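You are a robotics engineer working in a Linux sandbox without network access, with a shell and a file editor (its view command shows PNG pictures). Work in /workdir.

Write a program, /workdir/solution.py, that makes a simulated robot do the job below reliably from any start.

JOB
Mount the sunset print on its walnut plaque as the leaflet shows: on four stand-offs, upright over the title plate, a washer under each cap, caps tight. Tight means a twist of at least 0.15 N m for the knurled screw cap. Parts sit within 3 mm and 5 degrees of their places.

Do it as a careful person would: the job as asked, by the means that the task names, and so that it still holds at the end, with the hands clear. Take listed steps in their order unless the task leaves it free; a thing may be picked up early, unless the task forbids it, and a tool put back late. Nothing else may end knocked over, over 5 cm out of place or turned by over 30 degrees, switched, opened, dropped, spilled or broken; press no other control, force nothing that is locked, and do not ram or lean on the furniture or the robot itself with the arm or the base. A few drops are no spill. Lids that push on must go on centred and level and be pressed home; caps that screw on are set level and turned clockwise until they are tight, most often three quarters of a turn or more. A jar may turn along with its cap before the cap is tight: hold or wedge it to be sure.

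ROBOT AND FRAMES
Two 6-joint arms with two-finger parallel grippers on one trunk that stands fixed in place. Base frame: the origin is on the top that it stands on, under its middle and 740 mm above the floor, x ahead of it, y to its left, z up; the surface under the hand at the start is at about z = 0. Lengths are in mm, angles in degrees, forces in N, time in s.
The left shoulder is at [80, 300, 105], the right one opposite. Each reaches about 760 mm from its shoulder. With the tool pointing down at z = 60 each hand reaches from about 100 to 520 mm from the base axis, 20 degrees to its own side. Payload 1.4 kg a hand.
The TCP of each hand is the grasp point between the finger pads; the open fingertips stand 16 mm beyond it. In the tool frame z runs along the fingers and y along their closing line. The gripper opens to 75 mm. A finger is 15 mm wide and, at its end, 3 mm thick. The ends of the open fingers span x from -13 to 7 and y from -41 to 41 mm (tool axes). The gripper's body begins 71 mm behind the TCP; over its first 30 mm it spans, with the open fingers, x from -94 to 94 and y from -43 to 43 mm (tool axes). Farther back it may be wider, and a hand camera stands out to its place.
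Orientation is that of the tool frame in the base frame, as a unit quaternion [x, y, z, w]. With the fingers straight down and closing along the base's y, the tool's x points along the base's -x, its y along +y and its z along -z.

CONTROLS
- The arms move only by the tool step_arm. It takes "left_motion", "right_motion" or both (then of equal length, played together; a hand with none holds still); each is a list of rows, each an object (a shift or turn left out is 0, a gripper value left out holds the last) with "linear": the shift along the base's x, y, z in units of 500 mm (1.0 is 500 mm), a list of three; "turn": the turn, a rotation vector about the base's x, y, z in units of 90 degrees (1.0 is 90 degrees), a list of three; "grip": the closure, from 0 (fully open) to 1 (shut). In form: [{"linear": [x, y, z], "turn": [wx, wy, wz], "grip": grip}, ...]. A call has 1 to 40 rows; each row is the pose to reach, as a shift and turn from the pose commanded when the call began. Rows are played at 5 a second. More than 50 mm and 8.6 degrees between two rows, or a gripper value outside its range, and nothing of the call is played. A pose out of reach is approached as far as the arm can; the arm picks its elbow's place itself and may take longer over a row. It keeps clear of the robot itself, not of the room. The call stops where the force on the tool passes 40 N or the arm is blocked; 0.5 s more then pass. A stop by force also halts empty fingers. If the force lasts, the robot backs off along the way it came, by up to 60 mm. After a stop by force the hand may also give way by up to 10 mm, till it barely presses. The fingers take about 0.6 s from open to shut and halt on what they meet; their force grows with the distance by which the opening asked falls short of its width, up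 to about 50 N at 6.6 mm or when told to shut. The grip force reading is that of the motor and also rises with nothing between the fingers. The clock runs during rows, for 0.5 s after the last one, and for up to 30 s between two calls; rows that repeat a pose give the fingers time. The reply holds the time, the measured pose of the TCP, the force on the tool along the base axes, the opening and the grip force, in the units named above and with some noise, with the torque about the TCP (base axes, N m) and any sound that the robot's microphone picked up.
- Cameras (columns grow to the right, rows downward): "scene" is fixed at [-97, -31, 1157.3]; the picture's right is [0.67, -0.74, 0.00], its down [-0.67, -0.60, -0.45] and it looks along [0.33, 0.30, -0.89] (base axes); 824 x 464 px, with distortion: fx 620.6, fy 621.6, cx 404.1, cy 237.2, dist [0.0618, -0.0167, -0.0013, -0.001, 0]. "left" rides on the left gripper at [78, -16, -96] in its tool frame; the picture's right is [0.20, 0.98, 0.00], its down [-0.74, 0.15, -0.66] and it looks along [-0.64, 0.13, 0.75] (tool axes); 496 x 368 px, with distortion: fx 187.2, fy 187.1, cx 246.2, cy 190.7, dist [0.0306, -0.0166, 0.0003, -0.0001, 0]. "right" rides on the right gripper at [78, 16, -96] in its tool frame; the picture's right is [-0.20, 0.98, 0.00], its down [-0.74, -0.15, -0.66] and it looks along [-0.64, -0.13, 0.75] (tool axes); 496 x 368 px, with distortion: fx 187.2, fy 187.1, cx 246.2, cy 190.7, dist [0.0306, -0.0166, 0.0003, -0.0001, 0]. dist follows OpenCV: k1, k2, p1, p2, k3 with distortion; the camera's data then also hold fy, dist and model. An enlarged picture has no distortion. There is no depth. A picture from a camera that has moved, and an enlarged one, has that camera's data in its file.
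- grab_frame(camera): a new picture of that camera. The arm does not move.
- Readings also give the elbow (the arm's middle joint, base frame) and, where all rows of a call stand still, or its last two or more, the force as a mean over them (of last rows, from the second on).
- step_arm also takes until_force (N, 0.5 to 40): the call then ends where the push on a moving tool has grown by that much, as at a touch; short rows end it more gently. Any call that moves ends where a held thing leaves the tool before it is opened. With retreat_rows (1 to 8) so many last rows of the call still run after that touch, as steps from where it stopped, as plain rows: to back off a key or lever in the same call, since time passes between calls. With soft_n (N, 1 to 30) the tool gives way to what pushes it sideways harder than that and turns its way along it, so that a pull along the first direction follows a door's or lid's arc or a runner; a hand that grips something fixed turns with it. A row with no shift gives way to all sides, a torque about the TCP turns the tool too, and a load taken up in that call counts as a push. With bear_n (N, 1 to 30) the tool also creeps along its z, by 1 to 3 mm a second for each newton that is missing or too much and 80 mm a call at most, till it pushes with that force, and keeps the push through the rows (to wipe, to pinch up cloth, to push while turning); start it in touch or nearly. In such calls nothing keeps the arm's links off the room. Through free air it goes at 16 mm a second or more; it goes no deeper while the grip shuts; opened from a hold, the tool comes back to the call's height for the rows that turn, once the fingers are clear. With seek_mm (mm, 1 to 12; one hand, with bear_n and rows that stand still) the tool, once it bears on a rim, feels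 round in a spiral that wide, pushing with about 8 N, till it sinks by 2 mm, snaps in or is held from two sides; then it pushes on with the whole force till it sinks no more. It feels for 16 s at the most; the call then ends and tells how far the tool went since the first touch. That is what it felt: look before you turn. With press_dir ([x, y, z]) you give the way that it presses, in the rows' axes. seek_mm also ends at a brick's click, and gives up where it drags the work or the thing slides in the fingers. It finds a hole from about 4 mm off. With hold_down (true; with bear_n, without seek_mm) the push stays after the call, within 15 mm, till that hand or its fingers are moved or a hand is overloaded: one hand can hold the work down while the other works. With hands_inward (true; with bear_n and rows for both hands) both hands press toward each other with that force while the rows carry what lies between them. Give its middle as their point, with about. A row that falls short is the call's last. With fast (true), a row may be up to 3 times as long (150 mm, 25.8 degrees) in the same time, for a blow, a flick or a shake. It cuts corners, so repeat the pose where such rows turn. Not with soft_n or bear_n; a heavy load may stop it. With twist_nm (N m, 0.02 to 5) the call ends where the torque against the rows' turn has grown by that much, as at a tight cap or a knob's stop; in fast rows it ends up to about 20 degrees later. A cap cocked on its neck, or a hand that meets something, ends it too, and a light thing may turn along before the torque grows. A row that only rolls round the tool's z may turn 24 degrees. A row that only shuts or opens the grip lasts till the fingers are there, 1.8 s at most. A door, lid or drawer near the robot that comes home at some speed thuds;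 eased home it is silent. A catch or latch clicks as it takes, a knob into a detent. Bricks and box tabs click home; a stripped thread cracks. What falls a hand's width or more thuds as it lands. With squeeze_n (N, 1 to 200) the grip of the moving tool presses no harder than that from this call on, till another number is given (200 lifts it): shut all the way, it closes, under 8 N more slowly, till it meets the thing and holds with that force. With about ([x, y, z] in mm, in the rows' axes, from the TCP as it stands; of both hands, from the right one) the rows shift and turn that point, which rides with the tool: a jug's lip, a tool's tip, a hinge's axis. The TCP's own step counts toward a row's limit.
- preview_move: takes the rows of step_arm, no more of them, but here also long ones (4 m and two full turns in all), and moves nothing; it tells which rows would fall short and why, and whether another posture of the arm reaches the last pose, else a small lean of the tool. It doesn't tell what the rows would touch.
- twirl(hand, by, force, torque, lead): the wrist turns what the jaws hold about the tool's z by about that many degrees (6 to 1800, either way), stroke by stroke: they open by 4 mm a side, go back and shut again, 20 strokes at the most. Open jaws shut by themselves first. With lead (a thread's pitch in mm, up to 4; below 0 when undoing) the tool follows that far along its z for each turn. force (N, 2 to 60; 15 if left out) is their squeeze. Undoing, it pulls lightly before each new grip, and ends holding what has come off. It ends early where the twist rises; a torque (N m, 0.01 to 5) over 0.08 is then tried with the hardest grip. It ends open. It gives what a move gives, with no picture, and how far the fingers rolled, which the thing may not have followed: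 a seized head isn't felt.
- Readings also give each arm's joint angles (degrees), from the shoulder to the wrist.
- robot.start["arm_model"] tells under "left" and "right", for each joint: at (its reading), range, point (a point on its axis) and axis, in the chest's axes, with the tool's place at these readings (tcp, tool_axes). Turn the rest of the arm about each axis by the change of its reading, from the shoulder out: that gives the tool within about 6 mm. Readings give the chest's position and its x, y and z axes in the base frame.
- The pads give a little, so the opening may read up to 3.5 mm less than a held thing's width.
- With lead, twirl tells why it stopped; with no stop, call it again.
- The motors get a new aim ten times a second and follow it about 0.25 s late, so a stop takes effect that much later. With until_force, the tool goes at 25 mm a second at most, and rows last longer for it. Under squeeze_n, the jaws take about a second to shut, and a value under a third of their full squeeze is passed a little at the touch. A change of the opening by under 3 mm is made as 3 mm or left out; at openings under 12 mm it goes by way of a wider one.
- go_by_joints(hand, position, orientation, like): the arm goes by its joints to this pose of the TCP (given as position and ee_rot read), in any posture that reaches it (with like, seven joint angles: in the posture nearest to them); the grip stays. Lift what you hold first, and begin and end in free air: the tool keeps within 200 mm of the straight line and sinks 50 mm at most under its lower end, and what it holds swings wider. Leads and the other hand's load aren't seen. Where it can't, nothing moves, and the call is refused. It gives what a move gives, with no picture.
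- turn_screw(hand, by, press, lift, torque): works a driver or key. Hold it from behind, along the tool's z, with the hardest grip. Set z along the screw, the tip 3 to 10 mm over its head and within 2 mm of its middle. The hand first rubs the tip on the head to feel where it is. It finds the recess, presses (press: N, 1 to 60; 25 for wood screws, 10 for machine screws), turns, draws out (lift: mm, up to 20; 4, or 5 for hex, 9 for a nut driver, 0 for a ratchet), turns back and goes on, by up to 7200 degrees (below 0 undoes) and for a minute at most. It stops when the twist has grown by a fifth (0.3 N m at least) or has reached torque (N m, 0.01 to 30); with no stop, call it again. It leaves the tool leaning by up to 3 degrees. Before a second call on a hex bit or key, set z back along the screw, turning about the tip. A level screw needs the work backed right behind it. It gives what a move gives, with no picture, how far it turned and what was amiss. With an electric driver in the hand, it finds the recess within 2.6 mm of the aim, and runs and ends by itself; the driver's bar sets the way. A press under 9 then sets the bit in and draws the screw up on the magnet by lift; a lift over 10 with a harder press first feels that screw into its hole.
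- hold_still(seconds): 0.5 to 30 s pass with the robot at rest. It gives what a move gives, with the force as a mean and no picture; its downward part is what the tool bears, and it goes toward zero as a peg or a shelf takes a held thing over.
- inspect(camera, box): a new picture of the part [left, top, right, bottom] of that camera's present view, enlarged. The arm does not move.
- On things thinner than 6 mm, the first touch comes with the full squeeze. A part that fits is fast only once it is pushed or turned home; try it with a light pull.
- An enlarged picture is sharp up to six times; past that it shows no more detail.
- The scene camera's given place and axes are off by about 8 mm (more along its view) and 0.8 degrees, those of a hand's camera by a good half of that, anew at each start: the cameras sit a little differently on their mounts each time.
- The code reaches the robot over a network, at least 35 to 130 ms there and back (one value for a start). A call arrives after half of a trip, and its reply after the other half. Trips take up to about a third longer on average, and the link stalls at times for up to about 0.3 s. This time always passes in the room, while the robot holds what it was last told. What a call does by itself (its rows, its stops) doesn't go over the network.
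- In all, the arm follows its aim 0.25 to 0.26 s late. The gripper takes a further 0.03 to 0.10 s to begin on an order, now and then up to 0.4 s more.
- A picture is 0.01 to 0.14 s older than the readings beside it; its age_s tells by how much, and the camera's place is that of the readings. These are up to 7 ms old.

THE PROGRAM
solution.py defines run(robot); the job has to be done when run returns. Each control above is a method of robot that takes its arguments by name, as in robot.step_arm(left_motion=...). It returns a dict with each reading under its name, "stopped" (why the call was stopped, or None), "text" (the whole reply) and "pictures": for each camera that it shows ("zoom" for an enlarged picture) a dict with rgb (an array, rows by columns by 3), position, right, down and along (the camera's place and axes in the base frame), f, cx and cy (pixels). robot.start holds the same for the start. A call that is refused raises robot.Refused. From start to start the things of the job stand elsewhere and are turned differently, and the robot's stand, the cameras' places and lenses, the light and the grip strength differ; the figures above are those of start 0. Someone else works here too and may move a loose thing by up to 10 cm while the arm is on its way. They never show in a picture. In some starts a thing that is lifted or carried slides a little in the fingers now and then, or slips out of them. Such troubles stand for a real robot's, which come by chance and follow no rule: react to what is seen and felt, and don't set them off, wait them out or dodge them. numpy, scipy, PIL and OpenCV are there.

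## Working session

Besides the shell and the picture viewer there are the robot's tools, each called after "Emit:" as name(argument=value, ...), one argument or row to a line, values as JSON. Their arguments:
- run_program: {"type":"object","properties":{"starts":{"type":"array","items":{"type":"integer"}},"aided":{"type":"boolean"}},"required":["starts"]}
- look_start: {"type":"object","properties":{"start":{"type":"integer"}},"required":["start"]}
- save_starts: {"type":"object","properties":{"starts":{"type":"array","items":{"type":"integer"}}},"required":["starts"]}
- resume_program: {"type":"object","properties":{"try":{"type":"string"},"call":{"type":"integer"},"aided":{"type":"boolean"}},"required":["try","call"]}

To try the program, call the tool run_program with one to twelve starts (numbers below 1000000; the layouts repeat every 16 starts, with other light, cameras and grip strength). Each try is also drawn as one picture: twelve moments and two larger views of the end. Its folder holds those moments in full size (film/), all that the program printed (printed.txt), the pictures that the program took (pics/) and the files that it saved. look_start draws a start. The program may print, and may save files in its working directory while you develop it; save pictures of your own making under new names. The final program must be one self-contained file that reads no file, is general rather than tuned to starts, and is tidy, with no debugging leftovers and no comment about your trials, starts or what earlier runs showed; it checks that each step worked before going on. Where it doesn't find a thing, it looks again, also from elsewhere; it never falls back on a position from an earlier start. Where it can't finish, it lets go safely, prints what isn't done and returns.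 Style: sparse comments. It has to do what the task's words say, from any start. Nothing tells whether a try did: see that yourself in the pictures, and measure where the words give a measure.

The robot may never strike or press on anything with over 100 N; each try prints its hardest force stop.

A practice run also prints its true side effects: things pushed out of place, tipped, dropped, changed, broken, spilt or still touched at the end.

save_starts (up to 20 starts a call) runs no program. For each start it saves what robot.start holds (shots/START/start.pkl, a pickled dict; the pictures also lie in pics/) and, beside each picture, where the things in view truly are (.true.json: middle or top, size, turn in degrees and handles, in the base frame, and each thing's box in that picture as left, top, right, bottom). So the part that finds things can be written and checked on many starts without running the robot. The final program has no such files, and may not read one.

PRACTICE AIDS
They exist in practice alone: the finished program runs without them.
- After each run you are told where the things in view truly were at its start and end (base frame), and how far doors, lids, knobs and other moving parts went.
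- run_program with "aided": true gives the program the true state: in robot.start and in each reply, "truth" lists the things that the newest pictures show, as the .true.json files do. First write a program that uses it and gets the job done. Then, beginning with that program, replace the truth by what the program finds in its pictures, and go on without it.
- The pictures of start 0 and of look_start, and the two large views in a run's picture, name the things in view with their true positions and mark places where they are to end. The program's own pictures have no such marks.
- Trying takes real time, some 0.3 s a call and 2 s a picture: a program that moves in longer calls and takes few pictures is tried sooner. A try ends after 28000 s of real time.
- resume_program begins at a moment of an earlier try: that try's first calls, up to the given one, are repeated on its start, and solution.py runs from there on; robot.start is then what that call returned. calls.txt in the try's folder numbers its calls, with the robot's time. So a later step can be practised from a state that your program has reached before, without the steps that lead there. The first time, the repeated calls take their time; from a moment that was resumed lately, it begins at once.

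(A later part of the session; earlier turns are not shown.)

```bash
cd /workdir && cat src/room.py src/arm.py dev.py
```

```text
FIST = vec((-5., 0., -5., 35.), (-40., 0., -70., 72.), (-44., 0., -150., 45.), (70., 0., -108., 40.))
MOTOR = vec(80., 0., 60.)


@functools.cache
def hand_points(sign, width):
    """Balls (x, y, z, radius) that stand for the camera, the wrist and the hand, in the tool frame."""
    side = 16. * sign
    out = [(76, side, -114, 18), (80, side, -100, 16), (-44, 0, -125, 35), (-44, 0, -166, 36)]
    out += [(x, side * (x + 20) / 100, -122, 9) for x in (5, 25, 45)]
    out += [(x, y, z, 14) for x in (-79, -56, -33, -10) for y in (-31, 0, 31) for z in (-80, -92)]
    for z, far, thick in ((16, -5, 2.5), (8, -14.5, 3), (0, -20, 4.2), (-15, -30, 6.5), (-30, -40, 12), (-45, -50, 18),
                          (-62, -62, 26)):
        out += [(x, s * (width / 2 + y), z, 0) for x in np.linspace(far, 7 - .06 * z, 3 if z > -20 else 5)
                for y in (0, thick) for s in (-1, 1)]
    return vec(*out)


@functools.cache
def hand_faces(width):
    return [ConvexHull(hull).equations for hull in hand_hulls(width)]


def carried(F, points):
    return points[:, :3] @ F[:, 6, :3, :3].transpose(0, 2, 1) + F[:, 6, None, :3, 3]


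def hand_balls(arm, width, hold=None):
    hand = hand_points(arm.chain.sign, round(width))
    return np.r_[hand, np.pad(hold.points(), ((0, 0), (0, 1)))] if hold else hand


def own_gap(arm, path, width, hold=None):
    """How far the hand keeps from its own arm: truly, and as the robot judges it, which goes by the readings."""
    def off(P, a, b):
        s = np.clip(((P - a) * (b - a)).sum(-1) / ((b - a) ** 2).sum(-1), 0, 1)
        return np.linalg.norm(P - a - s[..., None] * (b - a), axis=-1)

    gaps = []
    for hand, errors, margin in ((hand_balls(arm, width, hold), arm.belief.x[arm.at][3:9], 0.), (hand_balls(arm, width), 0., 8.)):
        F = np.array([arm.chain.frames(q + errors) for q in path])
        P, (base, shoulder, elbow, wrist) = carried(F, hand), np.moveaxis(F[:, :4, None, :3, 3], 1, 0)
        d = np.minimum(off(P, shoulder, elbow) - 47 - margin, off(P, base - 105 * UP, base - 30 * UP) - 45) - hand[:, 3]
        gaps += [d.min(1), off(P[:, :2], wrist, elbow + 60 * F[:, 2, None, :3, 2]).min(1) - 52]
    return np.min(gaps, 0)


def arm_points(arm, path, width, hold=None):
    """For each of these joint angles: balls on the hand and forearm, and the tool's pose."""
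    hand, errors = hand_balls(arm, width, hold), arm.belief.x[arm.at]
    F = np.array([arm.chain.frames(q + errors[3:9]) for q in path])
    F[..., :3, 3] += errors[:3]
    elbow, wrist = np.moveaxis(F[:, 2:4, None, :3, 3], 1, 0)
    motor = wrist + F[:, 3, None, :3, :3] @ MOTOR
    P = np.concatenate([carried(F, hand), motor, wrist + (elbow - wrist) * np.linspace(0, .75, 4)[:, None]], 1)
    return np.dstack([P, np.broadcast_to(np.r_[hand[:, 3], 43, 44, 38, 38, 38], P.shape[:2])]), F[:, 6]


def arm_balls(arm, q, hold=None):
    """A few balls round the forearm, the hand and what it holds."""
    balls = np.r_[FIST, np.pad(hold.points(), ((0, 0), (0, 1)), constant_values=10.)] if hold else FIST
    return np.r_[arm_points(arm, [q], arm.width)[0][0, -5:], np.c_[app(arm.tool(q), balls[:, :3]), balls[:, 3]]]


def arm_hulls(arm, q, width):
    """Convex sets of points round the links, the hand and the camera."""
    errors, tool = arm.belief.x[arm.at], arm.tool(q)
    frames = [shifted(F, errors[:3]) for F in arm.chain.frames(q + errors[3:9])]
    joints = [F[:3, 3] for F in frames]
    wrist, lens = app(tool, (-44., 0., -120.)), (tool @ arm.lens())[:3, 3]
    links = [(joints[0] - 80 * UP, joints[1], 48), (*joints[1:3], 48), (*joints[2:4], 46), (joints[3], joints[4], 42),
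             (joints[4], app(frames[3], MOTOR), 38), (joints[4], wrist, 36), (wrist, lens, 12), (lens, lens, 24)]
    ball = unit(vec(*(d for d in itertools.product((-1, 0, 1), repeat=3) if any(d))))
    return [app(tool, hull) for hull in hand_hulls(width)] + [np.r_[a + r * ball, b + r * ball] for a, b, r in links]


class Room:
    """What the arms must keep clear of."""
    TRUNK, CLUTTER = (0., 0., 48., 900.), 32.

    def __init__(self):
        self.grid, self.explained = Map(8), False
        self.blocks, self.posts, self.balls = [], [], []

    def chart(self, views):
        """Where the top is bare, where things stand on it, and where it ends at the wall and the leaflets."""
        grid, bare = self.grid, 0
        for view in views:
            view.source.place(view)
            c, weight = grid.seen(view, 0.)
            bare = bare + np.array([weight * is_table(c), weight])
        x, y = grid.xy[..., 0], grid.xy[..., 1]
        bare = ndimage.binary_opening((bare[0] > .3 * bare[1]) & (bare[1] > .002), np.ones((2, 2)))
        self.wall = y[0][bare[(x[:, 0] > 80) & (x[:, 0] < 640)].sum(0) > 6].max()
        for T, size, _ in self.blocks:
            self.explained |= within(app(inv(T), np.dstack([grid.xy, 0 * x])), size, 30)
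        for px, py, r, top in self.posts:
            self.explained |= np.hypot(x - px, y - py) < r + 18 + top / 3 * (top < 100)
        bare |= self.explained
        tall = ndimage.binary_opening(~bare, np.ones((9, 9)), border_value=1) & (x > 400) & (y < self.wall - 30)
        self.fronts = ndimage.minimum_filter1d(np.where(tall, x, 720.).min(0), 5)
        self.open = ndimage.distance_transform_edt(bare | ~ndimage.binary_opening(~bare, np.ones((2, 2)))) * grid.step - 8

    def front(self, y):
        return np.interp(y, self.grid.xy[0, :, 1], self.fronts)

    def distance(self, P):
        """How far each ball is from the nearest thing; tall things count as 12 mm nearer."""
        x, y, z, r = np.moveaxis(P, -1, 0)
        d = np.minimum(self.wall - y, (self.front(y) + z / 2 - x) * .89) - 12
        d = np.minimum(d, np.maximum(self.grid.read(self.open, P), z - self.CLUTTER))
        for T, size, low in self.blocks:
            out = np.abs(app(inv(T), P[..., :3])[..., :2]) - size[:2]
            out = np.concatenate([out, np.maximum(z - size[2], low - z)[..., None]], -1)
            d = np.minimum(d, np.linalg.norm(np.maximum(out, 0), axis=-1) + np.minimum(out.max(-1), 0))
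        for px, py, radius, top in [self.TRUNK, *self.posts]:
            side, over = np.hypot(x - px, y - py) - radius - 12 * (top > 100), z - top
            d = np.minimum(d, np.hypot(np.maximum(side, 0), np.maximum(over, 0)) + np.minimum(np.maximum(side, over), 0))
        for *centre, radius in self.balls:
            d = np.minimum(d, np.linalg.norm(P[..., :3] - centre, axis=-1) - radius - 12)
        return d - r

    def clearance(self, arm, path, width, hold=None):
        """The least distance kept at each of these joint angles. Only the fingers may come down to the table."""
        P, tools = arm_points(arm, path, width, hold)
        d = np.minimum(self.distance(P), np.where(P[..., 3] > 0, P[..., 2] - P[..., 3], 8 * P[..., 2] + 8))
        d = np.minimum(d.min(1), own_gap(arm, path, width, hold))
        pins = vec(*((x, y, top - low) for x, y, r, top in self.posts if r < 5 for low in (2, 9, 16)))
        if len(pins):
            pins = (pins - tools[:, None, :3, 3]) @ tools[:, :3, :3]
            for faces in hand_faces(round(width)) + ([ConvexHull(hold.points()).equations] if hold else []):
                d = np.minimum(d, (pins @ faces[:, :3].T + faces[:, 3]).max(2).min(1) - 3)
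        return d

    def passes(self, arm, path, width, margin):
        """Whether a path in the joints keeps the margin, or near its ends what they keep."""
        dense = np.concatenate([np.linspace(a, b, int(np.abs(a - b).max() / 2) + 2) for a, b in zip(path, path[1:])])
        d = self.clearance(arm, dense, width, arm.hold)
        tips = np.array([arm.chain.fk(q)[:3, 3] for q in dense])
        need = [min(d[i], margin) - 1 + .15 * np.linalg.norm(tips - tips[i], axis=1) for i in (0, -1)]
        return d[-1] > 0 and (d >= np.minimum(np.minimum(*need), margin)).all()

    def route(self, arm, start, goal, width, margin=12.):
        """A clear path in the joints, or None."""
        def raised(q, by):
            return [q for q in [leaning(arm, shifted(arm.tool(q), by * UP))] if q is not None]

        def tucked(q):
            return [vec(q[0], 8., 84., 78., .5 * q[4], q[5])]

        choices = [([], []), (raised(start, 45), []), ([], raised(goal, 45)), (raised(start, 45), raised(goal, 45)),
                   (raised(start, 90), raised(goal, 90))]
        choices += [(a + tucked(start), tucked(goal) + b) for a, b in choices[3:]]
        for a, b in choices:
            if self.passes(arm, [start, *a, *b, goal], width, margin):
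                return [*a, *b, goal]
        path = self.explore(arm, start, goal, width, margin)
        for i in range(len(path) - 2, 0, -1):
            if self.passes(arm, [path[i - 1], path[i + 1]], width, margin):
                del path[i]
        return path[1:] or None

    def explore(self, arm, start, goal, width, margin):
        """Grows random paths from both ends till two of them meet."""
        rng, trees = np.random.default_rng(0), ([[start]], [[goal]])
        for n in range(1200 if self.clearance(arm, [goal], width, arm.hold)[0] > 0 else 0):
            via = start + (goal - start) * rng.random(6) + rng.normal(0, 1, 6) * (20, 18, 25, 25, 30, 30) - (0, 10, 15, 0, 0, 0)
            own, other = (min(trees[(n + k) % 2], key=lambda path: np.linalg.norm(path[-1] - via)) for k in (0, 1))
            via = own[-1] + (via - own[-1]) * min(1., 45 / np.linalg.norm(via - own[-1]))
            if arm.chain.room(via) > 2 and self.clearance(arm, [via], width, arm.hold)[0] > margin + 3:
                if self.passes(arm, [own[-1], via], width, margin):
                    trees[n % 2].append(own + [via])
                    if self.passes(arm, [via, other[-1]], width, margin):
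                        return (own + [via] + other[::-1])[::-1 if n % 2 else 1]
        return []


def leaning(arm, T, room=2.5):
    """Joint angles for this pose, the fingers swung outward as far as that takes."""
    across = np.cross(unit((T[:3, 3] - arm.chain.base) * [1, 1, 0]), UP)
    for lean in range(0, 49, 4):
        q = arm.solve(pose(rotv(lean * across) @ T[:3, :3], T[:3, 3]))
        if arm.chain.room(q) > room:
            return q
    return None


VERBOSE = False  #D
class Setback(Exception):
    """A step went wrong in a way that another try may mend."""


class Stopped(Setback):
    """The robot ended a move early."""


class Blind(Setback):
    """No hand's camera can be taken to where it would see a thing."""


def stride(A, B):
    """The size of a step between two poses in mm, a turn counted like the shift that takes as long."""
    d = gap(A, B)
    return max(np.linalg.norm(d[:3]), 5.6 * np.linalg.norm(d[3:]))


def fewest_turns(J, off):
    """Joint turns that undo an error, by the joints whose jerks disturb least."""
    J, off, best = np.r_[J, np.diag([.25] * 5 + [.08])], np.r_[off, np.zeros(6)], []
    for used in map(np.array, list(itertools.product((0, 1), repeat=6))[1:]):
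        turns = -np.linalg.lstsq(J * used, off, rcond=None)[0] * used
        jerks = np.log1p((.15 * np.linalg.norm(J, axis=0)) ** 2) @ used
        best.append((jerks + 2.5 * np.sum((off + J @ turns) ** 2), np.clip(turns, -4, 4)))
    return min(best, key=lambda b: b[0])[1]


class Arm:
    """One arm. Joint angles are as read; poses are true ones, as far as the belief knows the arm's errors."""
    SOFT, FRICTION = vec(.7, .7, .7, 3., 3., 3.), vec(.45, .2, .2, .55, .55, .75)
    LOCAL = np.r_[[1.2] * 3, [.3] * 3]

    def __init__(self, robot, side, belief):
        self.robot, self.side, self.belief = robot, side, belief
        self.chain = Chain(side, robot.start['arm_model'][side], robot.start['chest position'][2])
        self.trim, self.kick, self.gain, self.hold = np.zeros((2, 6)), np.zeros((2, 6)), np.ones(3), None
        # base shift, joint offsets, camera shift and turn, backlash, what remains near the present posture
        self.at = belief.add(np.r_[np.zeros(15), [.1] * 6, np.zeros(6)],
                             np.r_[[25.] * 3, 1., 1., 1., 4., 3., 3., [6.] * 3, [.5] * 3, [.05] * 6, self.LOCAL])
        self.aim = self.q = self.angles(robot.start)
        self.note(robot.start)
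        home = self.chain.fk(self.q)
        self.mount = inv(home) @ View(robot.start['pictures'][side]).T
        belief.learn(lambda x: gap(self.tool(x=x), home)[:3], self.at, doubt(4., 0.)[:3, :3])
        self.wide = self.close = self.make_view(robot.start['pictures'][side])

    def angles(self, reply):
        """The joint angles, refined by the position, which is read more finely."""
        q = self.chain.angles(reply[self.side + '_joint angles'])
        p = self.chain.fk(q)[:3, 3]
        J = np.stack([(self.chain.fk(q + d * 1e-3)[:3, 3] - p) * 1e3 for d in np.eye(6)], 1)
        return q + np.linalg.solve(J.T @ J + 9 * np.eye(6), J.T @ (reply[self.side + '_position'] - p))

    def note(self, reply):
        q = self.angles(reply)
        self.belief.fade(self.at[21:], .985 * self.near(q), self.LOCAL)
        self.q, self.joints = q, list(reply[self.side + '_joint angles'])
        self.width, self.squeeze = reply[self.side + '_width'], reply[self.side + '_grip_force']
        self.torque = vec(*reply[self.side + '_ft_torque'])
        self.force = vec(*reply[self.side + '_wrist_force'])  #D
        low, high = self.lags(q)
        self.slack = np.clip(1.3 * (2 * (self.aim - q) - low - high) / (high - low), -1, 1)

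    def near(self, q):
        return math.exp(-(np.abs(q - self.q).max() / 50) ** 2)

    def lags(self, q):
        """By how much the joints trail their aims on their ways down and up, from weight and friction."""
        F = np.array(self.chain.frames(q))
        axes = F[range(6), :3, (2, 1, 1, 1, 2, 0)]

        def torque(p, weight, joints=6):
            return weight / 1000 * np.cross(axes, p - F[:6, :3, 3])[:, 2] * (np.arange(6) < joints)

        own = torque(F[2, :3, 3], 8.8, 2) + torque(F[3, :3, 3], 7.4, 3) + torque(app(F[6], (-30., 0., -105.)), 9.8)
        load = torque(app(F[6], self.hold.held()[:3, 3]), self.hold.weight) if self.hold else 0.
        friction = self.FRICTION + .25 * self.SOFT * np.abs(own + load)
        return self.SOFT * (load + .06 * own) + np.outer((-1, 1), friction) + self.trim

    def tool(self, q=None, slack=0., x=None, local=1.):
        e = (self.belief.x if x is None else x)[self.at]
        if q is None:
            q, slack = self.q, self.slack
        return moved(shifted(self.chain.fk(q + e[3:9] - e[15:21] * slack), e[:3]), local * e[21:])

    def pose(self, x=None):
        return self.tool(x=x)

    def lens(self, x=None):
        """The camera's pose in the tool frame."""
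        return moved(self.mount, (self.belief.x if x is None else x)[self.at][9:15])

    def solve(self, T):
        e = self.belief.x[self.at]
        q = self.chain.ik(shifted(moved(T, -e[21:]), -e[:3]))
        return None if q is None else q - e[3:9]

    def make_view(self, pic):
        view = View(pic, self.gain)
        view.source, view.q, view.slack, view.width = self, self.q, self.slack, self.width
        self.gain = view.gain
        self.place(view)
        return view.covered(self.hulls() + self.load())

    def hulls(self):
        return [app(self.tool(), hull) for hull in hand_hulls(self.width)]

    def load(self):
        return [app(self.tool(), self.hold.points())] if self.hold else []

    def camera(self, view, x=None):
        return self.tool(view.q, view.slack, x, self.near(view.q)) @ self.lens(x)

    def shake(self, view):
        """How far (mm, degrees) the camera may have been from there."""
        return self.LOCAL * math.sqrt(1.02 - self.near(view.q) ** 2)

    def place(self, view):
        view.T = self.camera(view)

    def find_fingers(self, views):
        """Learns from the fingers' outline where the camera sits on the hand."""
        bare = [v.bare() for v in views]
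        for v in bare:
            v.T = self.mount
        along = self.mount[:3, 2]
        fit = max((track(bare, finger_model, np.eye(4), doubt(6., .3), (14, 8, 4, 2, 2), pose(p=d * along))
                   for d in (-7, 0, 7)), key=Fit.hits)
        tip = vec(3., 0., 12.)
        seen = app(inv(self.mount) @ fit.T, tip)
        if fit.share() > .55 and fit.spread(tip) < 1.5:
            self.belief.learn(lambda x: app(self.lens(x), seen) - tip, self.at, np.eye(3) * .7 ** 2)

    def call(self, name, **args):
        reply = getattr(self.robot, name)(**args)
        self.note(reply)
        return reply

    def play(self, aims, grip=None, **options):
        """Plays joint aims as rows."""
        fk, rows, last = self.chain.fk, [], self.aim
        for aim in aims:
            aim = np.clip(aim, self.chain.lo + .1, self.chain.hi - .1)
            n = int(stride(fk(aim), fk(last)) / (138 if options.get('fast') else 46)) + 1
            rows += [last + (aim - last) * (i + 1) / n for i in range(n)]
            last = aim
        for i in range(0, len(rows), 40):
            part = rows[i:i + 40]
            steps = [gap(fk(aim), fk(self.aim)) for aim in part]
            motion = [{'linear': (d[:3] / 500).tolist(), 'turn': (d[3:] / 90).tolist()} for d in steps]
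            if grip is not None:
                motion = [dict(row, grip=1 - grip / 75) for row in motion]
            self.aim = part[-1]
            reply = self.call('step_arm', **{self.side + '_motion': motion}, **options)
            if reply['stopped']:
                self.aim = self.q
                raise Stopped(reply['stopped'])
            if 'out of reach' in reply['text']:
                short = np.abs(self.aim - self.q).max()
                self.settle()
                if short > 8:
                    raise Setback('a pose is out of reach')

    def settle(self):
        """Makes the commanded pose, from which rows count, the present one."""
        q = self.q
        T = self.chain.fk(q)
        with contextlib.suppress(self.robot.Refused):
            reply = self.robot.go_by_joints(hand=self.side, position=T[:3, 3].tolist(), like=self.joints,
                                            orientation=Rot.from_matrix(T[:3, :3]).as_quat().tolist())
            self.aim = q
            self.note(reply)

    def follow(self, path, pace=34., **options):
        """Goes through these joint angles, aiming ahead by what friction holds back."""
        if any(q is None for q in path):
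            raise Setback('a pose is out of reach')
        points = np.array([self.q, *path])
        tools = [self.chain.fk(q) for q in points]
        lengths = [max(stride(a, b), 4 * np.abs(p - q).max(), 1e-3)
                   for a, b, p, q in zip(tools, tools[1:], points, points[1:])]
        marks = np.r_[0, np.cumsum(lengths)]
        left, stops = min(1.5, pace), [marks[-1]]
        while stops[0] > 1.3 * left:
            stops.insert(0, stops[0] - left)
            left = min(3 * left, pace)
        stops = np.union1d(stops, [m for m, d in zip(marks[1:], lengths) if d > 20])
        last, aims = self.q, []
        low, high = self.lags(last)
        side = (self.aim - last - low) / (high - low)
        for s in stops:
            q = vec(*(np.interp(s, marks, column) for column in points.T))
            side = np.where((np.ptp(points, axis=0) > .15) & (q != last), q > last, np.clip(side, 0, 1))
            low, high = self.lags(q)
            aims.append(q + low + side * (high - low))
            last = q
        self.play(aims + aims[-1:], **options)
        for j in np.nonzero((np.abs(points[-1] - points[-2]) > 1.5) & (np.abs(self.q - last) < .7) & (self.hold is None))[0]:
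            self.trim[int(side[j]), j] += .1 * (last - self.q)[j]

    def straight(self, T, start=None):
        """Joint angles along a straight line to this pose, or None."""
        start = self.tool() if start is None else start
        n = int(stride(T, start) / 12) + 1
        path = [self.solve(moved(start, gap(T, start) * (i + 1) / n)) for i in range(n)]
        return None if min(map(self.chain.room, path)) < -1.5 else path

    def slide(self, T, pace=12., within=None):
        """Goes straight to a pose, and corrects until it is within so many mm."""
        path = self.straight(T)
        if path is None:
            raise Setback('a pose is out of reach')
        self.follow(path, pace)
        self.kick = np.zeros((2, 6))
        for _ in range(5 * (within is not None)):
            turns = path[-1] - self.q
            if np.linalg.norm(gap(T, self.tool())[:3]) < within or np.abs(turns).max() < .2:
                break
            self.adjust(turns * (np.abs(turns) >= .2))

    def over(self, T, height):
        """The pose so far above this one. Near its own base the hand also has to give way outward."""
        out, across = (T[:3, 3] - self.chain.base) * (1, 1, 0), T[:3, 1]
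        way = unit(out) - across * (across @ unit(out))
        return shifted(T, height * (UP + .7 * way * soft(np.linalg.norm(out), 140., 100.)))

    def rise(self, height, pace=12.):
        """Goes up as far as it can, swinging the fingers outward where the wrist needs that."""
        path = [leaning(self, self.over(self.tool(), h), 0.) for h in np.arange(height, 0., -9.)[::-1]]
        least = min(0., own_gap(self, [self.q], self.width)[0] - 1)
        if path := list(itertools.takewhile(lambda q: q is not None and own_gap(self, [q], self.width)[0] > least, path)):
            self.follow(path, pace)

    def jog(self, *goals):
        """Turns some joints a little, step after step; the others are left to their friction."""
        aims, q = [self.aim], self.q
        for goal in goals:
            low, high = self.lags(goal) + self.kick
            aim = np.where(goal == q, aims[-1], goal + np.where(goal > q, high, low))
            # with the wrist nearly folded, a sudden step would upset its other joints
            rows = 1 + int(np.abs(aim - aims[-1]).max() * min(6., abs(math.tan(math.radians(q[4])))) / 2)
            aims, q = [*aims, *np.linspace(aims[-1], aim, rows + 1)[1:], aim, aim], goal
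        self.play(aims[1:])

    def adjust(self, turns, back=np.zeros(6)):
        """Turns joints, some after a step back, and learns by how much they fall short."""
        goal = self.q + turns
        self.jog(*[self.q + back] * int(back.any()), goal)
        for j in np.nonzero(turns)[0]:
            side = int(turns[j] > back[j])
            self.kick[side, j] = np.clip(self.kick[side, j] + .45 * (goal - self.q)[j], -1, 1)

    def misses(self, points, goals, turns=0.):
        """By how much (x, y) points of the tool would miss their goals if the shoulder alone took them down, and their heights."""
        at, on = (app(self.tool(self.q + turns + d, self.slack), points) for d in (0., .01 * np.eye(6)[1]))
        off, way = at - goals, on - at
        return off - way * off[:, 2:] / way[:, 2:] * (1, 1, 0)

    def line_up(self, points, goals, height, within, over=2.5):
        """Brings points of the tool over their goals. Joints move in jerks, so as few as will do are tried until it fits."""
        scale = vec(within, within, over)
        for n in range(30):
            off = self.misses(points, goals)
            left = (off - height * UP) / scale
            if np.linalg.norm(left, axis=1).max() < 1 + n / 30:
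                return
            J = np.stack([(self.misses(points, goals, .01 * d) - off) * 100 for d in np.eye(6)], -1)
            rise, J = J[:, 2].mean(0), (J / scale[:, None]).reshape(-1, 6) / math.sqrt(len(off))
            turns = fewest_turns(J, left.ravel() / math.sqrt(len(off)))
            back = np.where(np.abs(rise) > .5, np.sign(rise), -np.sign(self.slack + 1e-6))
            start = self.q  #D
            self.adjust(turns, .6 * back * (turns != 0) * (np.abs(turns) < .35))
            if VERBOSE: print('      up', n, off.round(1).tolist(), turns, self.q - start)  #D
        print('    line_up gave up', off)  #D

    def dip(self, point, z, free=np.inf):
        """Takes a point of the tool to this height by the shoulder alone, which does not make it skid where it touches.

        Above the height free, only friction can have held it back."""
        shoulder = np.eye(6)[1]
        for _ in range(3):
            at, on = (app(self.tool(self.q + d * shoulder, self.slack), point)[2] for d in (0., 1.))
            self.jog(goal := self.q + shoulder * (z - at) / (on - at))
            if app(self.tool(), point)[2] < free:
                break
            self.kick[1, 1] += .45 * (goal - self.q)[1]

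    def grip(self, width, rows=2, **options):
        self.play([self.aim] * rows, grip=width, **options)

    def widen(self, width):
        """Opens the fingers in small steps, so that they push what they meet and do not strike it."""
        steps = np.arange(width, self.width + 3., -3.3)[::-1]
        self.call('step_arm', **{self.side + '_motion': [{'grip': 1 - w / 75} for w in (*steps, width)]})

    def picture(self, name, **args):
        """A picture taken at rest."""
        for _ in range(3):
            pic, = getattr(self.robot, name)(camera=self.side, **args)['pictures'].values()
            if stride(View(pic).T, self.chain.fk(self.q) @ self.mount) < 1.2:
                break
            self.call('hold_still', seconds=.5)
        return self.make_view(pic)

    def look(self):
        self.wide = self.picture('grab_frame')
        return self.wide

    def zoom(self, point, span):
        """An enlarged picture, span mm wide at this point."""
        self.close = self.picture('inspect', box=self.wide.box(app(inv(self.tool() @ self.lens()), point), span))
        return self.close
import json,pickle,glob,os,sys,time
for f in 'kin cam edge things belief arm find parts room scene hands sheet caps'.split()+os.environ.get('MORE','').split():
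    exec(compile(open(f'/workdir/src/{f}.py').read(),f'/workdir/src/{f}.py','exec'))
from tile import tile
np.set_printoptions(precision=2,suppress=True,linewidth=170)
def loadpic(path):
    d=json.load(open(path[:-4]+'.json'));d['rgb']=cv2.imread(path)[:,:,::-1].copy();return d
def load(path): return View(loadpic(path))
def draw(v,T,model,z=2,im=None,col=(255,255,0)):
    if im is None: im=cv2.resize((v.rgb[:,:,::-1]*(.6+.4*v.open[...,None])).astype(np.uint8),None,fx=z,fy=z,interpolation=cv2.INTER_CUBIC)
    eye=app(inv(T),v.T[:3,3])
    for e in model(eye,v):
        if not len(e.P):continue
        P,_=e.seen_from(eye);px=v.pix(app(inv(v.T)@T,P))
        for p in px[v.clear(px)]: cv2.circle(im,tuple(np.round(((p+.5)*z-.5)*16).astype(int).tolist()),14,col,-1,cv2.LINE_AA,4)
    return im
class Fake: pass
def survey_data(d):
    """arms and views of a logged survey run"""
    L=pickle.load(open(d+'/log.pkl','rb'));r=Fake();r.start=dict(L[0]['out']);r.start['pictures']={c:loadpic(f'{d}/pics/000_{c}.png') for c in ('left','right')}
    B=Belief();arms={s:Arm(r,s,B) for s in ('left','right')};views={s:[arms[s].make_view(r.start['pictures'][s])] for s in arms}
    files={s:sorted(glob.glob(f'{d}/pics/*_{s}.png'))[1:] for s in arms};cmd={s:a.chain.fk(a.q) for s,a in arms.items()};truth={}
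    for e in L:
        for t in e['out'].get('truth') or []: truth[(t['name'],tuple(t['centre']))]=t
        if e['name']=='step_arm':
            for s,a in arms.items():
                if s+'_motion' in e['args']:
                    w=e['args'][s+'_motion'][-1];cmd[s]=moved(cmd[s],np.r_[vec(*w['linear'])*500,vec(*w['turn'])*90]);a.aim=a.chain.ik(cmd[s]);a.note(e['out'])
        if e['name']=='grab_frame':
            s=e['args']['camera'];p=loadpic(files[s].pop(0));a=arms[s];a.q=a.chain.ik(View(p).T@inv(a.mount));views[s].append(a.make_view(p))
    return r,B,arms,views,list(truth.values())
def unstash(k):
    v=View.__new__(View);v.__dict__.update(k['view']);v.rgb=cv2.imdecode(v.jpg,1);v.open=cv2.imdecode(v.mask,0).astype(np.float32);v.img=(v.rgb*v.gain).astype(np.float32);return v
def _set(v,d):
    v.__dict__.update(d)
    if 'img' not in d: v.img=(v.rgb*v.gain).astype(np.float32);v.open=np.unpackbits(v.open)[:v.h*v.w].reshape(v.h,v.w).astype(np.float32)
def _copy(v):
    c=View.__new__(View);c.__dict__.update(v.__dict__);return c
View.__setstate__,View.__copy__=_set,_copy
def ck(run,tag='Mounting',n=0):
    fs=sorted(glob.glob(f'/workdir/runs/{run}/ck_*_{tag}.pkl'),key=lambda f:int(f.split('ck_')[1].split('_')[0])) if isinstance(tag,str) else glob.glob(f'/workdir/runs/{run}/ck_{tag}_*.pkl')
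    path=fs[n]
    class U(pickle.Unpickler):
        def persistent_load(_,k): return Fake() if k=='robot' else cv2.imread(os.path.dirname(path)+'/'+k) if k.endswith('.png') else globals().get(k,Fake)
    return U(open(path,'rb')).load()
RUNS={0:'023_start16',2:'022_start2',3:'023_start19',4:'023_start20',5:'023_start21',6:'022_start6',7:'023_start23',8:'022_start8',9:'023_start25',11:'023_start27',12:'023_start28',14:'023_start30',15:'023_start31'}
def layout(s):
    if s in RUNS: return ck(RUNS[s])[0]
    S=ck({1:'023_start17',10:'023_start26',13:'022_start13'}[s],'Hardware',-1)[0];S.stack=[39.]*4;S.parts=[p for p in S.parts if p.kind is not BARREL];return S
```

```bash
cd /workdir && sed -n '/== Mounting/,/== Hardware/p' runs/031_start111/dbg.txt | cut -c1-200 | head -80; echo ......; sed -n '/== Caps/,$p' runs/031_start111/dbg.txt | cut -c1-170 | grep -vE "^    (held|miss)" | head -150
```

```text
== Mounting call 246 cpu 24 real 6.4
print plan ('r', 2, -20, -15, 1) 8.7
  print seen [(np.float64(0.94), 147), (np.float64(0.87), 99)] [-0.86 -0.34  0.    0.    0.    0.08]
  off [-1.62 -0.42 -0.02]
  off [2.46 0.89 4.06]
SETBACK the hand is held back ['step', 'take']
  regard left 4.9 [-112. -110.  212.]
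  pattern 248.0 384.0 -84.0 0.7985138540784714
  regard left 2.3 [  7. -64. 198.]
  pattern 248.0 384.0 -84.0 0.83099107520837
  found print 0.70 165 [243.02 378.5   43.44] [ 0.04 -0.    1.  ]
print plan ('r', 2, -40, -30, 1) 11.4
  print seen [(np.float64(0.98), 157), (np.float64(0.96), 76)] [ 0.2  -1.7   0.    0.    0.   -0.21]
  off [-1.54 -0.12 -1.05]
  off [ 1.71 -0.09  0.41]
  shut 0.6 56/43 [ 0.32 -0.5   0.18  2.7  -0.7  -1.39] [ 0.2  0.7 -0.2]
  onward inf 4.7 4.7 (('l', 1, 0, -15, 1), array([340.,   0., 210.]), -98)
  regard left 5.0 [-10. 191. 205.]
    plaque None [0. 0. 0. 0. 0. 0.]
      sheet 0.81 121 [-7.72  9.14 -5.78  0.28  0.17  2.72]
    sheet True [-7.98 -4.36 -0.22 -0.25 -0.02  2.64]
  shut 0.7 56/43 [-0.36 -0.   -0.9   1.94  0.64 -0.16] [-2.   2.6  0.7]
  onward inf 3.1 3.1 (('r', 2, 0, -15, 1), array([400.,   0., 210.]), -105)
  regard right 4.9 [ -10. -192.  204.]
    plaque (np.float64(1.0), 78) [-0.28  0.05  0.    0.    0.   -0.01]
      sheet 0.94 137 [-1.11 -2.64 -1.14  0.79 -0.16  0.37]
    sheet True [ 2.98 -0.41 -0.07 -0.04  0.67  0.34]
  shut 0.4 56/43 [ 0.47  0.45  0.66  0.91 -0.52 -0.49] [-0.2 -2.   0.7]
  onward 1.5 4.6 1.5 None
  regard left 3.7 [-45. 125. 247.]
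    plaque (np.float64(1.0), 57) [-0.31  0.94  0.    0.    0.   -0.06]
      sheet 0.92 156 [ 0.91  1.58 -3.18 -0.45  0.63 -0.52]
    sheet True [-1.85  0.45 -0.13 -0.73 -0.42 -0.31]
    plaque (np.float64(0.68), 142) [0.73 0.46 0.   0.   0.   0.09]
  lay tilt 14.0 [0.43 1.33 0.   0.   0.   0.02]
  regard right 2.1 [ 48. -40. 252.]
    plaque (np.float64(1.0), 145) [0.14 0.22 0.   0.   0.   0.04]
      sheet 0.96 161 [  1.66   0.09 -11.6   -0.22   0.55   0.18]
  holes [[0.4, 1.4, -11.2], [0.4, 1.9, -10.8], [0.1, 1.9, -11.7], [0.1, 1.4, -12.1]]
  holes [[0.2, 0.7, -11.2], [0.2, 1.2, -11.2], [-0.0, 1.2, -11.3], [-0.0, 0.7, -11.4]] [1. 1. 1. 1.]
== Hardware call 331 cpu 46 real 10.3
......
== Caps call 533 cpu 58 real 17.4
pick cap right [ 245.46 -355.47    6.  ] 0.6 of 4
  seen cap 0.88 [-0.95  2.08  0.53] [-0.04  0.    1.  ]
  seen cap 0.88 [-0.5  -0.08  0.71] [-0.05 -0.    1.  ]
  seen cap 0.86 [-0.14 -0.   -0.13] [-0.06 -0.    1.  ]
  shut 20.6 [-0.33 -0.03 -0.2  -0.17  0.14  0.41] [-0.9 -0.2  3.7]
seat 1 120 -3.4
    plaque (np.float64(0.91), 298) [-0.32  0.02  0.  ] [ 0.39 -0.01 -0.27 -0.14 -0.29  0.09]
  washer 72 0.9766776
    plaque (np.float64(0.91), 266) [ 0.11 -0.02  0.  ] [ 0.09  0.05 -0.09 -0.24 -0.27  0.16]
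    plaque (np.float64(0.88), 244) [-0.06  0.08  0.  ] [ 0.1  -0.02  0.03 -0.28 -0.27  0.16]
    plaque (np.float64(0.89), 232) [-0.2 -0.   0. ] [ 0.15 -0.02  0.18 -0.31 -0.33  0.16]
  dip 2.8 [-1.01  1.51  1.83] [-0.18  1.51  0.01 -0.2   0.43  0.56] [-0.4 -1.9  3.5]
    plaque (np.float64(0.89), 226) [-0.16 -0.02  0.  ] [ 0.21 -0.03  0.34 -0.31 -0.37  0.15]
  dip 2.1 [-0.99  1.45  1.9 ] [-0.2   2.01 -0.01 -0.2   0.43  0.46] [-1.1 -1.2  3.9]
    plaque (np.float64(0.89), 257) [-0.02 -0.04  0.  ] [ 0.06  0.07  0.11 -0.29 -0.37  0.22]
    plaque (np.float64(0.89), 259) [-0.05  0.11  0.  ] [ 0.15 -0.05  0.46 -0.33 -0.38  0.18]
  dip -1.3 [ 0.43 -1.94 -1.59] [-0.11  2.52  0.73 -0.83  0.52  0.5 ] [-2.2 -3.8  6. ]
    plaque (np.float64(0.89), 256) [-0.11 -0.09  0.  ] [ 0.19 -0.03  0.69 -0.31 -0.41  0.17]
  dip -1.3 [ 0.3  -1.72 -1.65] [-0.1   3.02  0.89 -1.03  0.52  0.5 ] [-3.2 -2.6  7.5]
    plaque (np.float64(0.89), 235) [-0.16  0.32  0.  ] [ 0.44 -0.5   0.17 -0.33 -0.37  0.08]
    plaque (np.float64(0.89), 229) [-0.24 -0.16  0.  ] [ 0.51 -0.43  0.41 -0.31 -0.44  0.08]
  dip 0.1 [ 0.89  1.12 -0.21] [ 0.2   2.07 -0.14 -0.19  0.71  0.44] [-1.4 -3.7  3.5]
    plaque (np.float64(0.88), 225) [-0.12  0.29  0.  ] [ 0.57 -0.55  0.48 -0.32 -0.42  0.06]
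  dip -0.1 [ 0.93  0.86 -0.17] [ 0.12  2.43 -0.1  -0.13  0.82  0.34] [-1.3 -1.9  5.1]
    plaque (np.float64(0.89), 252) [ 0.38 -0.38  0.  ] [ 0.04 -0.11  0.44 -0.28 -0.38  0.12]
    plaque (np.float64(0.89), 224) [-0.03 -0.06  0.  ] [ 0.08 -0.06  0.27 -0.29 -0.38  0.11]
    plaque (np.float64(0.92), 239) [ 0.15 -0.09  0.  ] [-0.1   0.04  0.18 -0.29 -0.33  0.12]
    plaque (np.float64(0.9), 226) [-0.13  0.01  0.  ] [-0.04  0.02  0.33 -0.29 -0.37  0.11]
  dip -0.1 [-0.61 -1.04 -0.3 ] [-0.14  1.93 -0.73  0.45  0.56  0.63] [-1.2 -3.8  1.4]
    plaque (np.float64(0.89), 226) [0.06 0.18 0.  ] [-0.06 -0.06  0.48 -0.31 -0.37  0.11]
  dip -0.1 [-0.7  -1.15 -0.23] [-0.14  2.35 -0.74  0.55  0.56  0.63] [-2.2 -3.4  2.8]
    plaque (np.float64(0.9), 228) [ 0.03 -0.15  0.  ] [ 0.    0.11  0.35 -0.22 -0.35  0.04]
    plaque (np.float64(0.92), 205) [0.26 0.05 0.  ] [-0.26  0.04  0.3  -0.27 -0.34  0.06]
    plaque (np.float64(0.92), 178) [-0.38  0.08  0.  ] [-0.11  0.    0.36 -0.26 -0.39  0.04]
  dip -0.2 [ 0.99 -0.92 -0.3 ] [-0.13  2.21 -0.47 -0.5   0.49  0.57] [-1.3 -3.1  2. ]
    plaque (np.float64(0.92), 180) [ 0.05 -0.08  0.  ] [-0.11  0.02  0.52 -0.24 -0.4   0.04]
  dip -0.0 [ 0.82 -0.86 -0.25] [-0.11  2.65 -0.48 -0.49  0.5   0.58] [-2.7 -4.8  4.2]
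    plaque (np.float64(0.92), 263) [0.03 0.17 0.  ] [-0.34 -0.13  0.13 -0.27 -0.32  0.15]
    plaque (np.float64(0.9), 261) [ 0.21 -0.33  0.  ] [-0.45  0.02  0.23 -0.3  -0.34  0.18]
    plaque (np.float64(0.88), 256) [-0.2   0.29  0.  ] [-0.31 -0.16  0.18 -0.34 -0.34  0.16]
    plaque (np.float64(0.89), 245) [ 0.14 -0.23  0.  ] [-0.33 -0.09  0.34 -0.35 -0.36  0.15]
  dip 2.7 [-0.86  1.33  2.44] [ 0.06  1.69 -0.26 -0.09  0.37  0.68] [-1.9 -2.7  3.3]
tighten 1 right 0.0 [520] 21
    plaque (np.float64(0.91), 302) [ 0.2  -0.09  0.  ] [-0.3   0.03 -0.65 -0.2  -0.3  -0.04]
  check 0.95 76 z 53.4 [ 0.77 -0.25  0.83  1.94  0.24 -0.16]
    plaque (np.float64(0.88), 272) [-0.55  0.02  0.  ] [ 0.11  0.02 -0.53 -0.27 -0.36 -0.07]
  check 0.94 74 z 53.2 [ 0.6  -0.19  0.59  0.74  1.09  0.05]
  stroke False False w 20.7 turned 199 of 0 [ 0.31 -1.52  0.75 -0.5   1.18  1.41] [1.9 1.6 0.8] [ 0.04 -0.08  0.04] [ 0.67 -0.12  0.97]
  stroke False False w 20.6 turned 200 of 199 [ 0.36 -1.49  0.67 -0.56  0.82  1.03] [3.2 2.6 1.6] [ 0.   -0.06  0.03] [ 0.68 -0.42  0.43]
  stroke False False w 20.9 turned 200 of 399 [ 0.34 -1.48  0.6  -0.44  0.06  1.14] [2.1 2.1 1.5] [0.02 0.14 0.06] [ 1.38 -0.74 -0.  ]
  stroke False False w 20.4 turned 200 of 599 [ 0.47 -1.61  0.76 -0.63  0.7   1.26] [3.8 2.8 0.3] [0.08 0.02 0.04] [ 1.15 -0.8   0.15]
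    plaque (np.float64(0.9), 280) [ 0.39 -0.29  0.  ] [-0.65  0.49 -0.64 -0.28 -0.28  0.09]
  check 0.94 75 z 51.1 [ 0.75 -0.32  0.68  1.06  0.86  0.02]
  stroke False False w 20.6 turned 200 of 798 [ 0.33 -1.65  0.72 -0.7   0.61  1.01] [2.7 1.9 0.1] [ 0.07 -0.06  0.08] [ 0.33 -0.68  0.42]
  stroke True False w 20.7 turned 200 of 998 [ 0.22 -1.55  0.41 -0.43 -0.14  0.73] [2.8 2.8 0.5] [-0.07  0.12  0.08] [-0.27 -0.51 -1.27]
  stroke True False w 20.3 turned 199 of 1198 [ 0.08 -1.77  0.99 -0.93 -0.1   1.11] [2.5 2.  0.4] [ 0.16 -0.01  0.05] [-1.32  0.41 -0.08]
  ! 722 step_arm stopped in row 10 (right hand): the torque grew by the amount asked; the commanded pose is now the measured one []
  stroke True True w 20.6 turned 50 of 1397 [0. 0. 0. 0. 0. 0.] [0.6 2.4 1.5] [-0.05 -0.03 -0.29] [-0.37 -0.53  0.94]
   twist 2 0.1 0.09
   twist 4 0.3 0.33
   twist 6 1.5 0.42
    plaque (np.float64(0.91), 279) [ 0.08 -0.18  0.  ] [-0.14  0.41 -0.37 -0.23 -0.36  0.  ]
  check 0.94 74 z 49.6 [ 0.78 -0.48  0.62  1.47  0.63 -0.06]
pick cap right [ 458.47 -133.14    6.  ] 0.7 of 3
  seen cap 0.85 [-1.2   4.26  0.97] [ 0.06 -0.07  1.  ]
  shut 20.4 [-1.41 -1.57 -2.88 -0.23  0.34  0.21] [-1.5 -0.4  4.1]
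seat 2 150 -4.8
    plaque (np.float64(0.88), 299) [-0.36  0.35  0.  ] [ 0.71  0.72  0.52 -0.09 -0.01 -0.09]
  washer 59 0.9961688
    plaque (np.float64(0.89), 233) [ 0.06 -0.21  0.  ] [ 0.35  0.92  0.55 -0.04  0.21 -0.02]
    plaque (np.float64(0.89), 211) [-0.09 -0.02  0.  ] [ 0.41  0.88  0.6  -0.05  0.28 -0.01]
    plaque (np.float64(0.85), 187) [-0.09 -0.21  0.  ] [ 0.45  0.96  0.62 -0.03  0.31 -0.02]
  dip 3.7 [-0.52  0.33  3.59] [-0.14  1.47 -0.32 -0.3  -0.87  0.41] [-4.4 -5.3 -0.4]
tighten 2 left 0.0 [430] 21
    plaque (np.float64(0.95), 289) [ 0.01 -0.17  0.  ] [ 0.06  0.53  1.92 -0.19 -0.4  -0.15]
  check 0.94 75 z 53.8 [-0.39 -0.29  1.24  2.03  1.02  0.1 ]
    plaque (np.float64(0.92), 271) [-0.03 -0.02  0.  ] [ 0.08  0.47  2.43 -0.25 -0.43 -0.12]
  check 0.90 72 z 53.1 [-0.48  0.26  0.45 -0.83  0.02 -0.05]
  stroke False False w 20.4 turned 200 of 0 [-0.18 -0.93 -0.13  0.12  0.67  0.59] [ 2.6 -3.3  0. ] [-0.11 -0.11  0.02] [-0.41 -1.88 -0.43]
  stroke False False w 20.9 turned 200 of 200 [-0.06 -1.    0.25 -0.12  0.3   0.88] [ 2.6 -2.9  1.6] [-0.1  -0.03  0.05] [-0.74 -2.74  3.2 ]
  stroke False False w 20.9 turned 200 of 400 [-0.37 -0.85 -0.08  0.22 -0.41  0.8 ] [ 3.4 -3.1  0.7] [0.02 0.05 0.11] [ 0.61 -1.41  2.38]
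  stroke False False w 20.4 turned 200 of 600 [-0.33 -0.57 -0.36  0.46 -0.53  0.61] [ 4.4 -2.9  1.3] [0.02 0.06 0.04] [ 0.67 -1.49  2.98]
    plaque (np.float64(0.93), 273) [ 0.17 -0.09  0.  ] [-0.34  0.42  0.7  -0.14 -0.29 -0.18]
  check 0.93 74 z 51.0 [-0.44 -0.04  0.57 -1.04  0.47 -0.02]
  stroke False False w 20.9 turned 200 of 800 [-0.15 -0.88  0.03 -0.08  0.48  0.86] [ 1.4 -3.2  0.4] [-0.14 -0.18  0.04] [ 0.12 -1.34  2.58]
  stroke True False w 20.3 turned 200 of 1000 [-0.26 -1.05  0.2   0.03  1.05  1.  ] [ 2.  -2.1  0.8] [-0.18 -0.07  0.11] [-0.1  -2.49  2.39]
  ! 814 step_arm stopped in row 27 (left hand): the torque grew by the amount asked; the commanded pose is now the measured one []
  stroke True True w 20.4 turned 150 of 1200 [0. 0. 0. 0. 0. 0.] [-1.1  2.7 -1.2] [ 0.03  0.37 -0.08] [ 0.54 -1.29  1.42]
   twist 2 -0.4 0.06
   twist 4 1.5 0.07
   twist 6 3.2 0.04
  ! 824 step_arm stopped in row 21 (left hand): the torque grew by the amount asked; the commanded pose is now the measured one []
  stroke True True w 20.4 turned 115 of 1350 [0. 0. 0. 0. 0. 0.] [0.7 0.9 0.7] [-0.08  0.13 -0.22] [-0.38  0.13  1.56]
   twist 2 -0.1 0.05
   twist 4 0.1 0.28
   twist 6 0.4 0.52
    plaque (np.float64(0.94), 275) [-0.06 -0.28  0.  ] [ 0.16  0.87  0.61 -0.11 -0.22 -0.06]
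  check 0.96 77 z 49.0 [-0.53  0.2   0.03 -0.95  0.49  0.03]
pick cap left [ 196.92 -189.47    6.  ] 0.8 of 2
  seen cap 0.85 [-0.8   1.58  1.95] [-0.04 -0.01  1.  ]
  shut 20.9 [ 1.47 -4.59 -0.36 -0.76 -0.35  0.08] [-2.9  6.7  0.7]
seat 3 270 -2.4
    plaque (np.float64(0.92), 337) [-0.37  0.14  0.  ] [ 0.27 -0.3  -0.17  0.15  0.32 -0.26]
  washer 72 0.9444444
    plaque (np.float64(0.9), 226) [-0.21  0.09  0.  ] [ 0.41 -0.37  0.3   0.14  0.36 -0.3 ]
    plaque (np.float64(0.9), 236) [-0.    0.05  0.  ] [ 0.36 -0.41  0.47  0.16  0.34 -0.28]
    plaque (np.float64(0.9), 213) [-0.23  0.12  0.  ] [ 0.44 -0.44  0.64  0.16  0.3  -0.27]
  dip 2.5 [0.49 0.2  2.14] [ 0.15  1.51  0.11 -0.43 -0.7   0.43] [-3.3 -0.6  3.1]
    plaque (np.float64(0.86), 205) [-0.01 -0.08  0.  ] [ 0.45 -0.4   0.69  0.17  0.28 -0.26]
  dip 2.2 [0.35 0.35 2.27] [ 0.13  2.17  0.11 -0.42 -0.61  0.33] [-2.7 -0.4  4.2]
    plaque (np.float64(0.89), 230) [-0.18 -0.19  0.  ] [ 0.66 -0.19  0.71  0.23  0.25 -0.21]
    plaque (np.float64(0.93), 236) [ 0.01 -0.17  0.  ] [ 0.57  0.02  0.65  0.27  0.26 -0.22]
    plaque (np.float64(0.92), 213) [ 0.02 -0.13  0.  ] [ 0.59  0.08  0.74  0.26  0.24 -0.21]
  dip 5.8 [-0.44  1.42  5.31] [-0.16  1.15 -0.4   0.31 -0.73  0.44] [-1.3  0.8  2.4]
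tighten 3 left 0.0 [450] 21
    plaque (np.float64(0.91), 147) [0.2  0.15 0.  ] [-0.39 -0.34  1.74 -0.41 -0.33 -0.01]
  check 0.89 71 z 53.3 [-0.14 -0.44  0.74 -0.7   0.92  0.12]
    plaque (np.float64(0.92), 129) [-0.15 -0.15  0.  ] [-0.13 -0.19  2.12 -0.44 -0.47  0.02]
  check 0.95 76 z 52.3 [-0.34 -0.1  -0.3  -0.41 -0.19 -0.01]
  stroke False False w 20.9 turned 200 of 0 [-0.38 -1.01  0.84 -0.69 -0.37  1.01] [ 2.1 -0.5  1.6] [-0.02  0.01  0.02] [ 0.67 -0.7  -0.95]
  stroke False False w 20.6 turned 200 of 200 [-0.58 -1.21  0.88 -0.77 -0.03  0.89] [ 2.7 -1.2  1.2] [-0.02 -0.06  0.03] [ 0.37 -0.79  0.14]
  stroke False False w 20.4 turned 200 of 399 [-0.39 -0.76  0.76 -0.75 -0.22  0.89] [ 3.4 -1.3  2.7] [-0.02 -0.04  0.08] [ 0.28 -0.91  1.85]
  stroke False False w 20.9 turned 199 of 599 [-0.4  -0.71  0.6  -0.56 -0.22  1.1 ] [1.4 0.4 0.3] [-0.06 -0.11  0.07] [ 0.25 -0.91  1.43]
    plaque (np.float64(0.94), 133) [-0.   -0.03  0.  ] [ 0.12  0.05  1.7  -0.39 -0.31  0.08]
  check 0.96 77 z 50.2 [-0.17  0.02 -0.24 -0.34 -0.13 -0.04]
  stroke False False w 20.6 turned 200 of 798 [-0.36 -1.2   0.76 -0.47 -0.42  1.24] [ 1.5 -0.8  1.4] [-0.01  0.05  0.05] [ 0.94 -1.12 -1.65]
  stroke True False w 20.4 turned 199 of 998 [-0.54 -0.96  0.72 -0.66 -0.01  1.16] [ 1.3 -0.1  0.1] [-0.11 -0.18  0.04] [ 0.12 -0.8   0.65]
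  stroke True False w 20.7 turned 199 of 1197 [-0.53 -0.93  1.02 -0.98 -0.28  1.09] [2.2 0.5 2.9] [-0.09 -0.08  0.04] [ 0.72 -0.34  2.24]
  ! 934 step_arm stopped in row 11 (left hand): the torque grew by the amount asked; the commanded pose is now the measured one []
  stroke True True w 20.2 turned 52 of 1397 [0. 0. 0. 0. 0. 0.] [ 1.4 -1.1  0.7] [ 0.27  0.24 -0.31] [0.31 0.08 1.24]
   twist 2 0.2 0.06
   twist 4 0.3 0.26
   twist 6 1.7 0.40
    plaque (np.float64(0.92), 131) [0.07 0.05 0.  ] [-0.2  -0.14  1.46 -0.26 -0.32  0.01]
  check 0.93 74 z 48.8 [-0.15 -0.2  -0.2  -0.52 -0.21  0.03]
pick cap right [ 471.24 -233.66    6.  ] 3.0 of 1
  seen cap 0.83 [2.56 2.58 0.84] [-0.02 -0.03  1.  ]
  seen cap 0.87 [ 0.21 -0.8   0.51] [-0.01 -0.05  1.  ]
  seen cap 0.89 [-0.74  0.31 -0.34] [-0.02 -0.04  1.  ]
  shut 20.6 [-0.71 -0.3  -1.27 -0.48  0.48  0.4 ] [3.5 1.8 0.1]
seat 0 315 -14.7
    plaque (np.float64(0.94), 308) [-0.17 -0.08  0.  ] [ 0.64  0.39 -1.72 -0.18 -0.6   0.07]
  washer 57 0.9453991
    plaque (np.float64(1.0), 208) [-0.26 -0.16  0.  ] [ 0.9   0.58 -1.21 -0.04 -0.28 -0.15]
    line_up gave up [[-3.83 -2.22  3.94]]
    plaque (np.float64(1.0), 204) [-0.26  0.05  0.  ] [ 1.3   0.12 -1.06 -0.04 -0.19 -0.15]
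    line_up gave up [[0.23 1.32 4.88]]
    plaque (np.float64(0.97), 260) [ 0.19 -0.01  0.  ] [ 0.6   0.38 -1.81 -0.27 -0.45  0.14]
    plaque (np.float64(0.96), 248) [-0.34 -0.1   0.  ] [ 0.75  0.42 -1.68 -0.33 -0.52  0.13]
```

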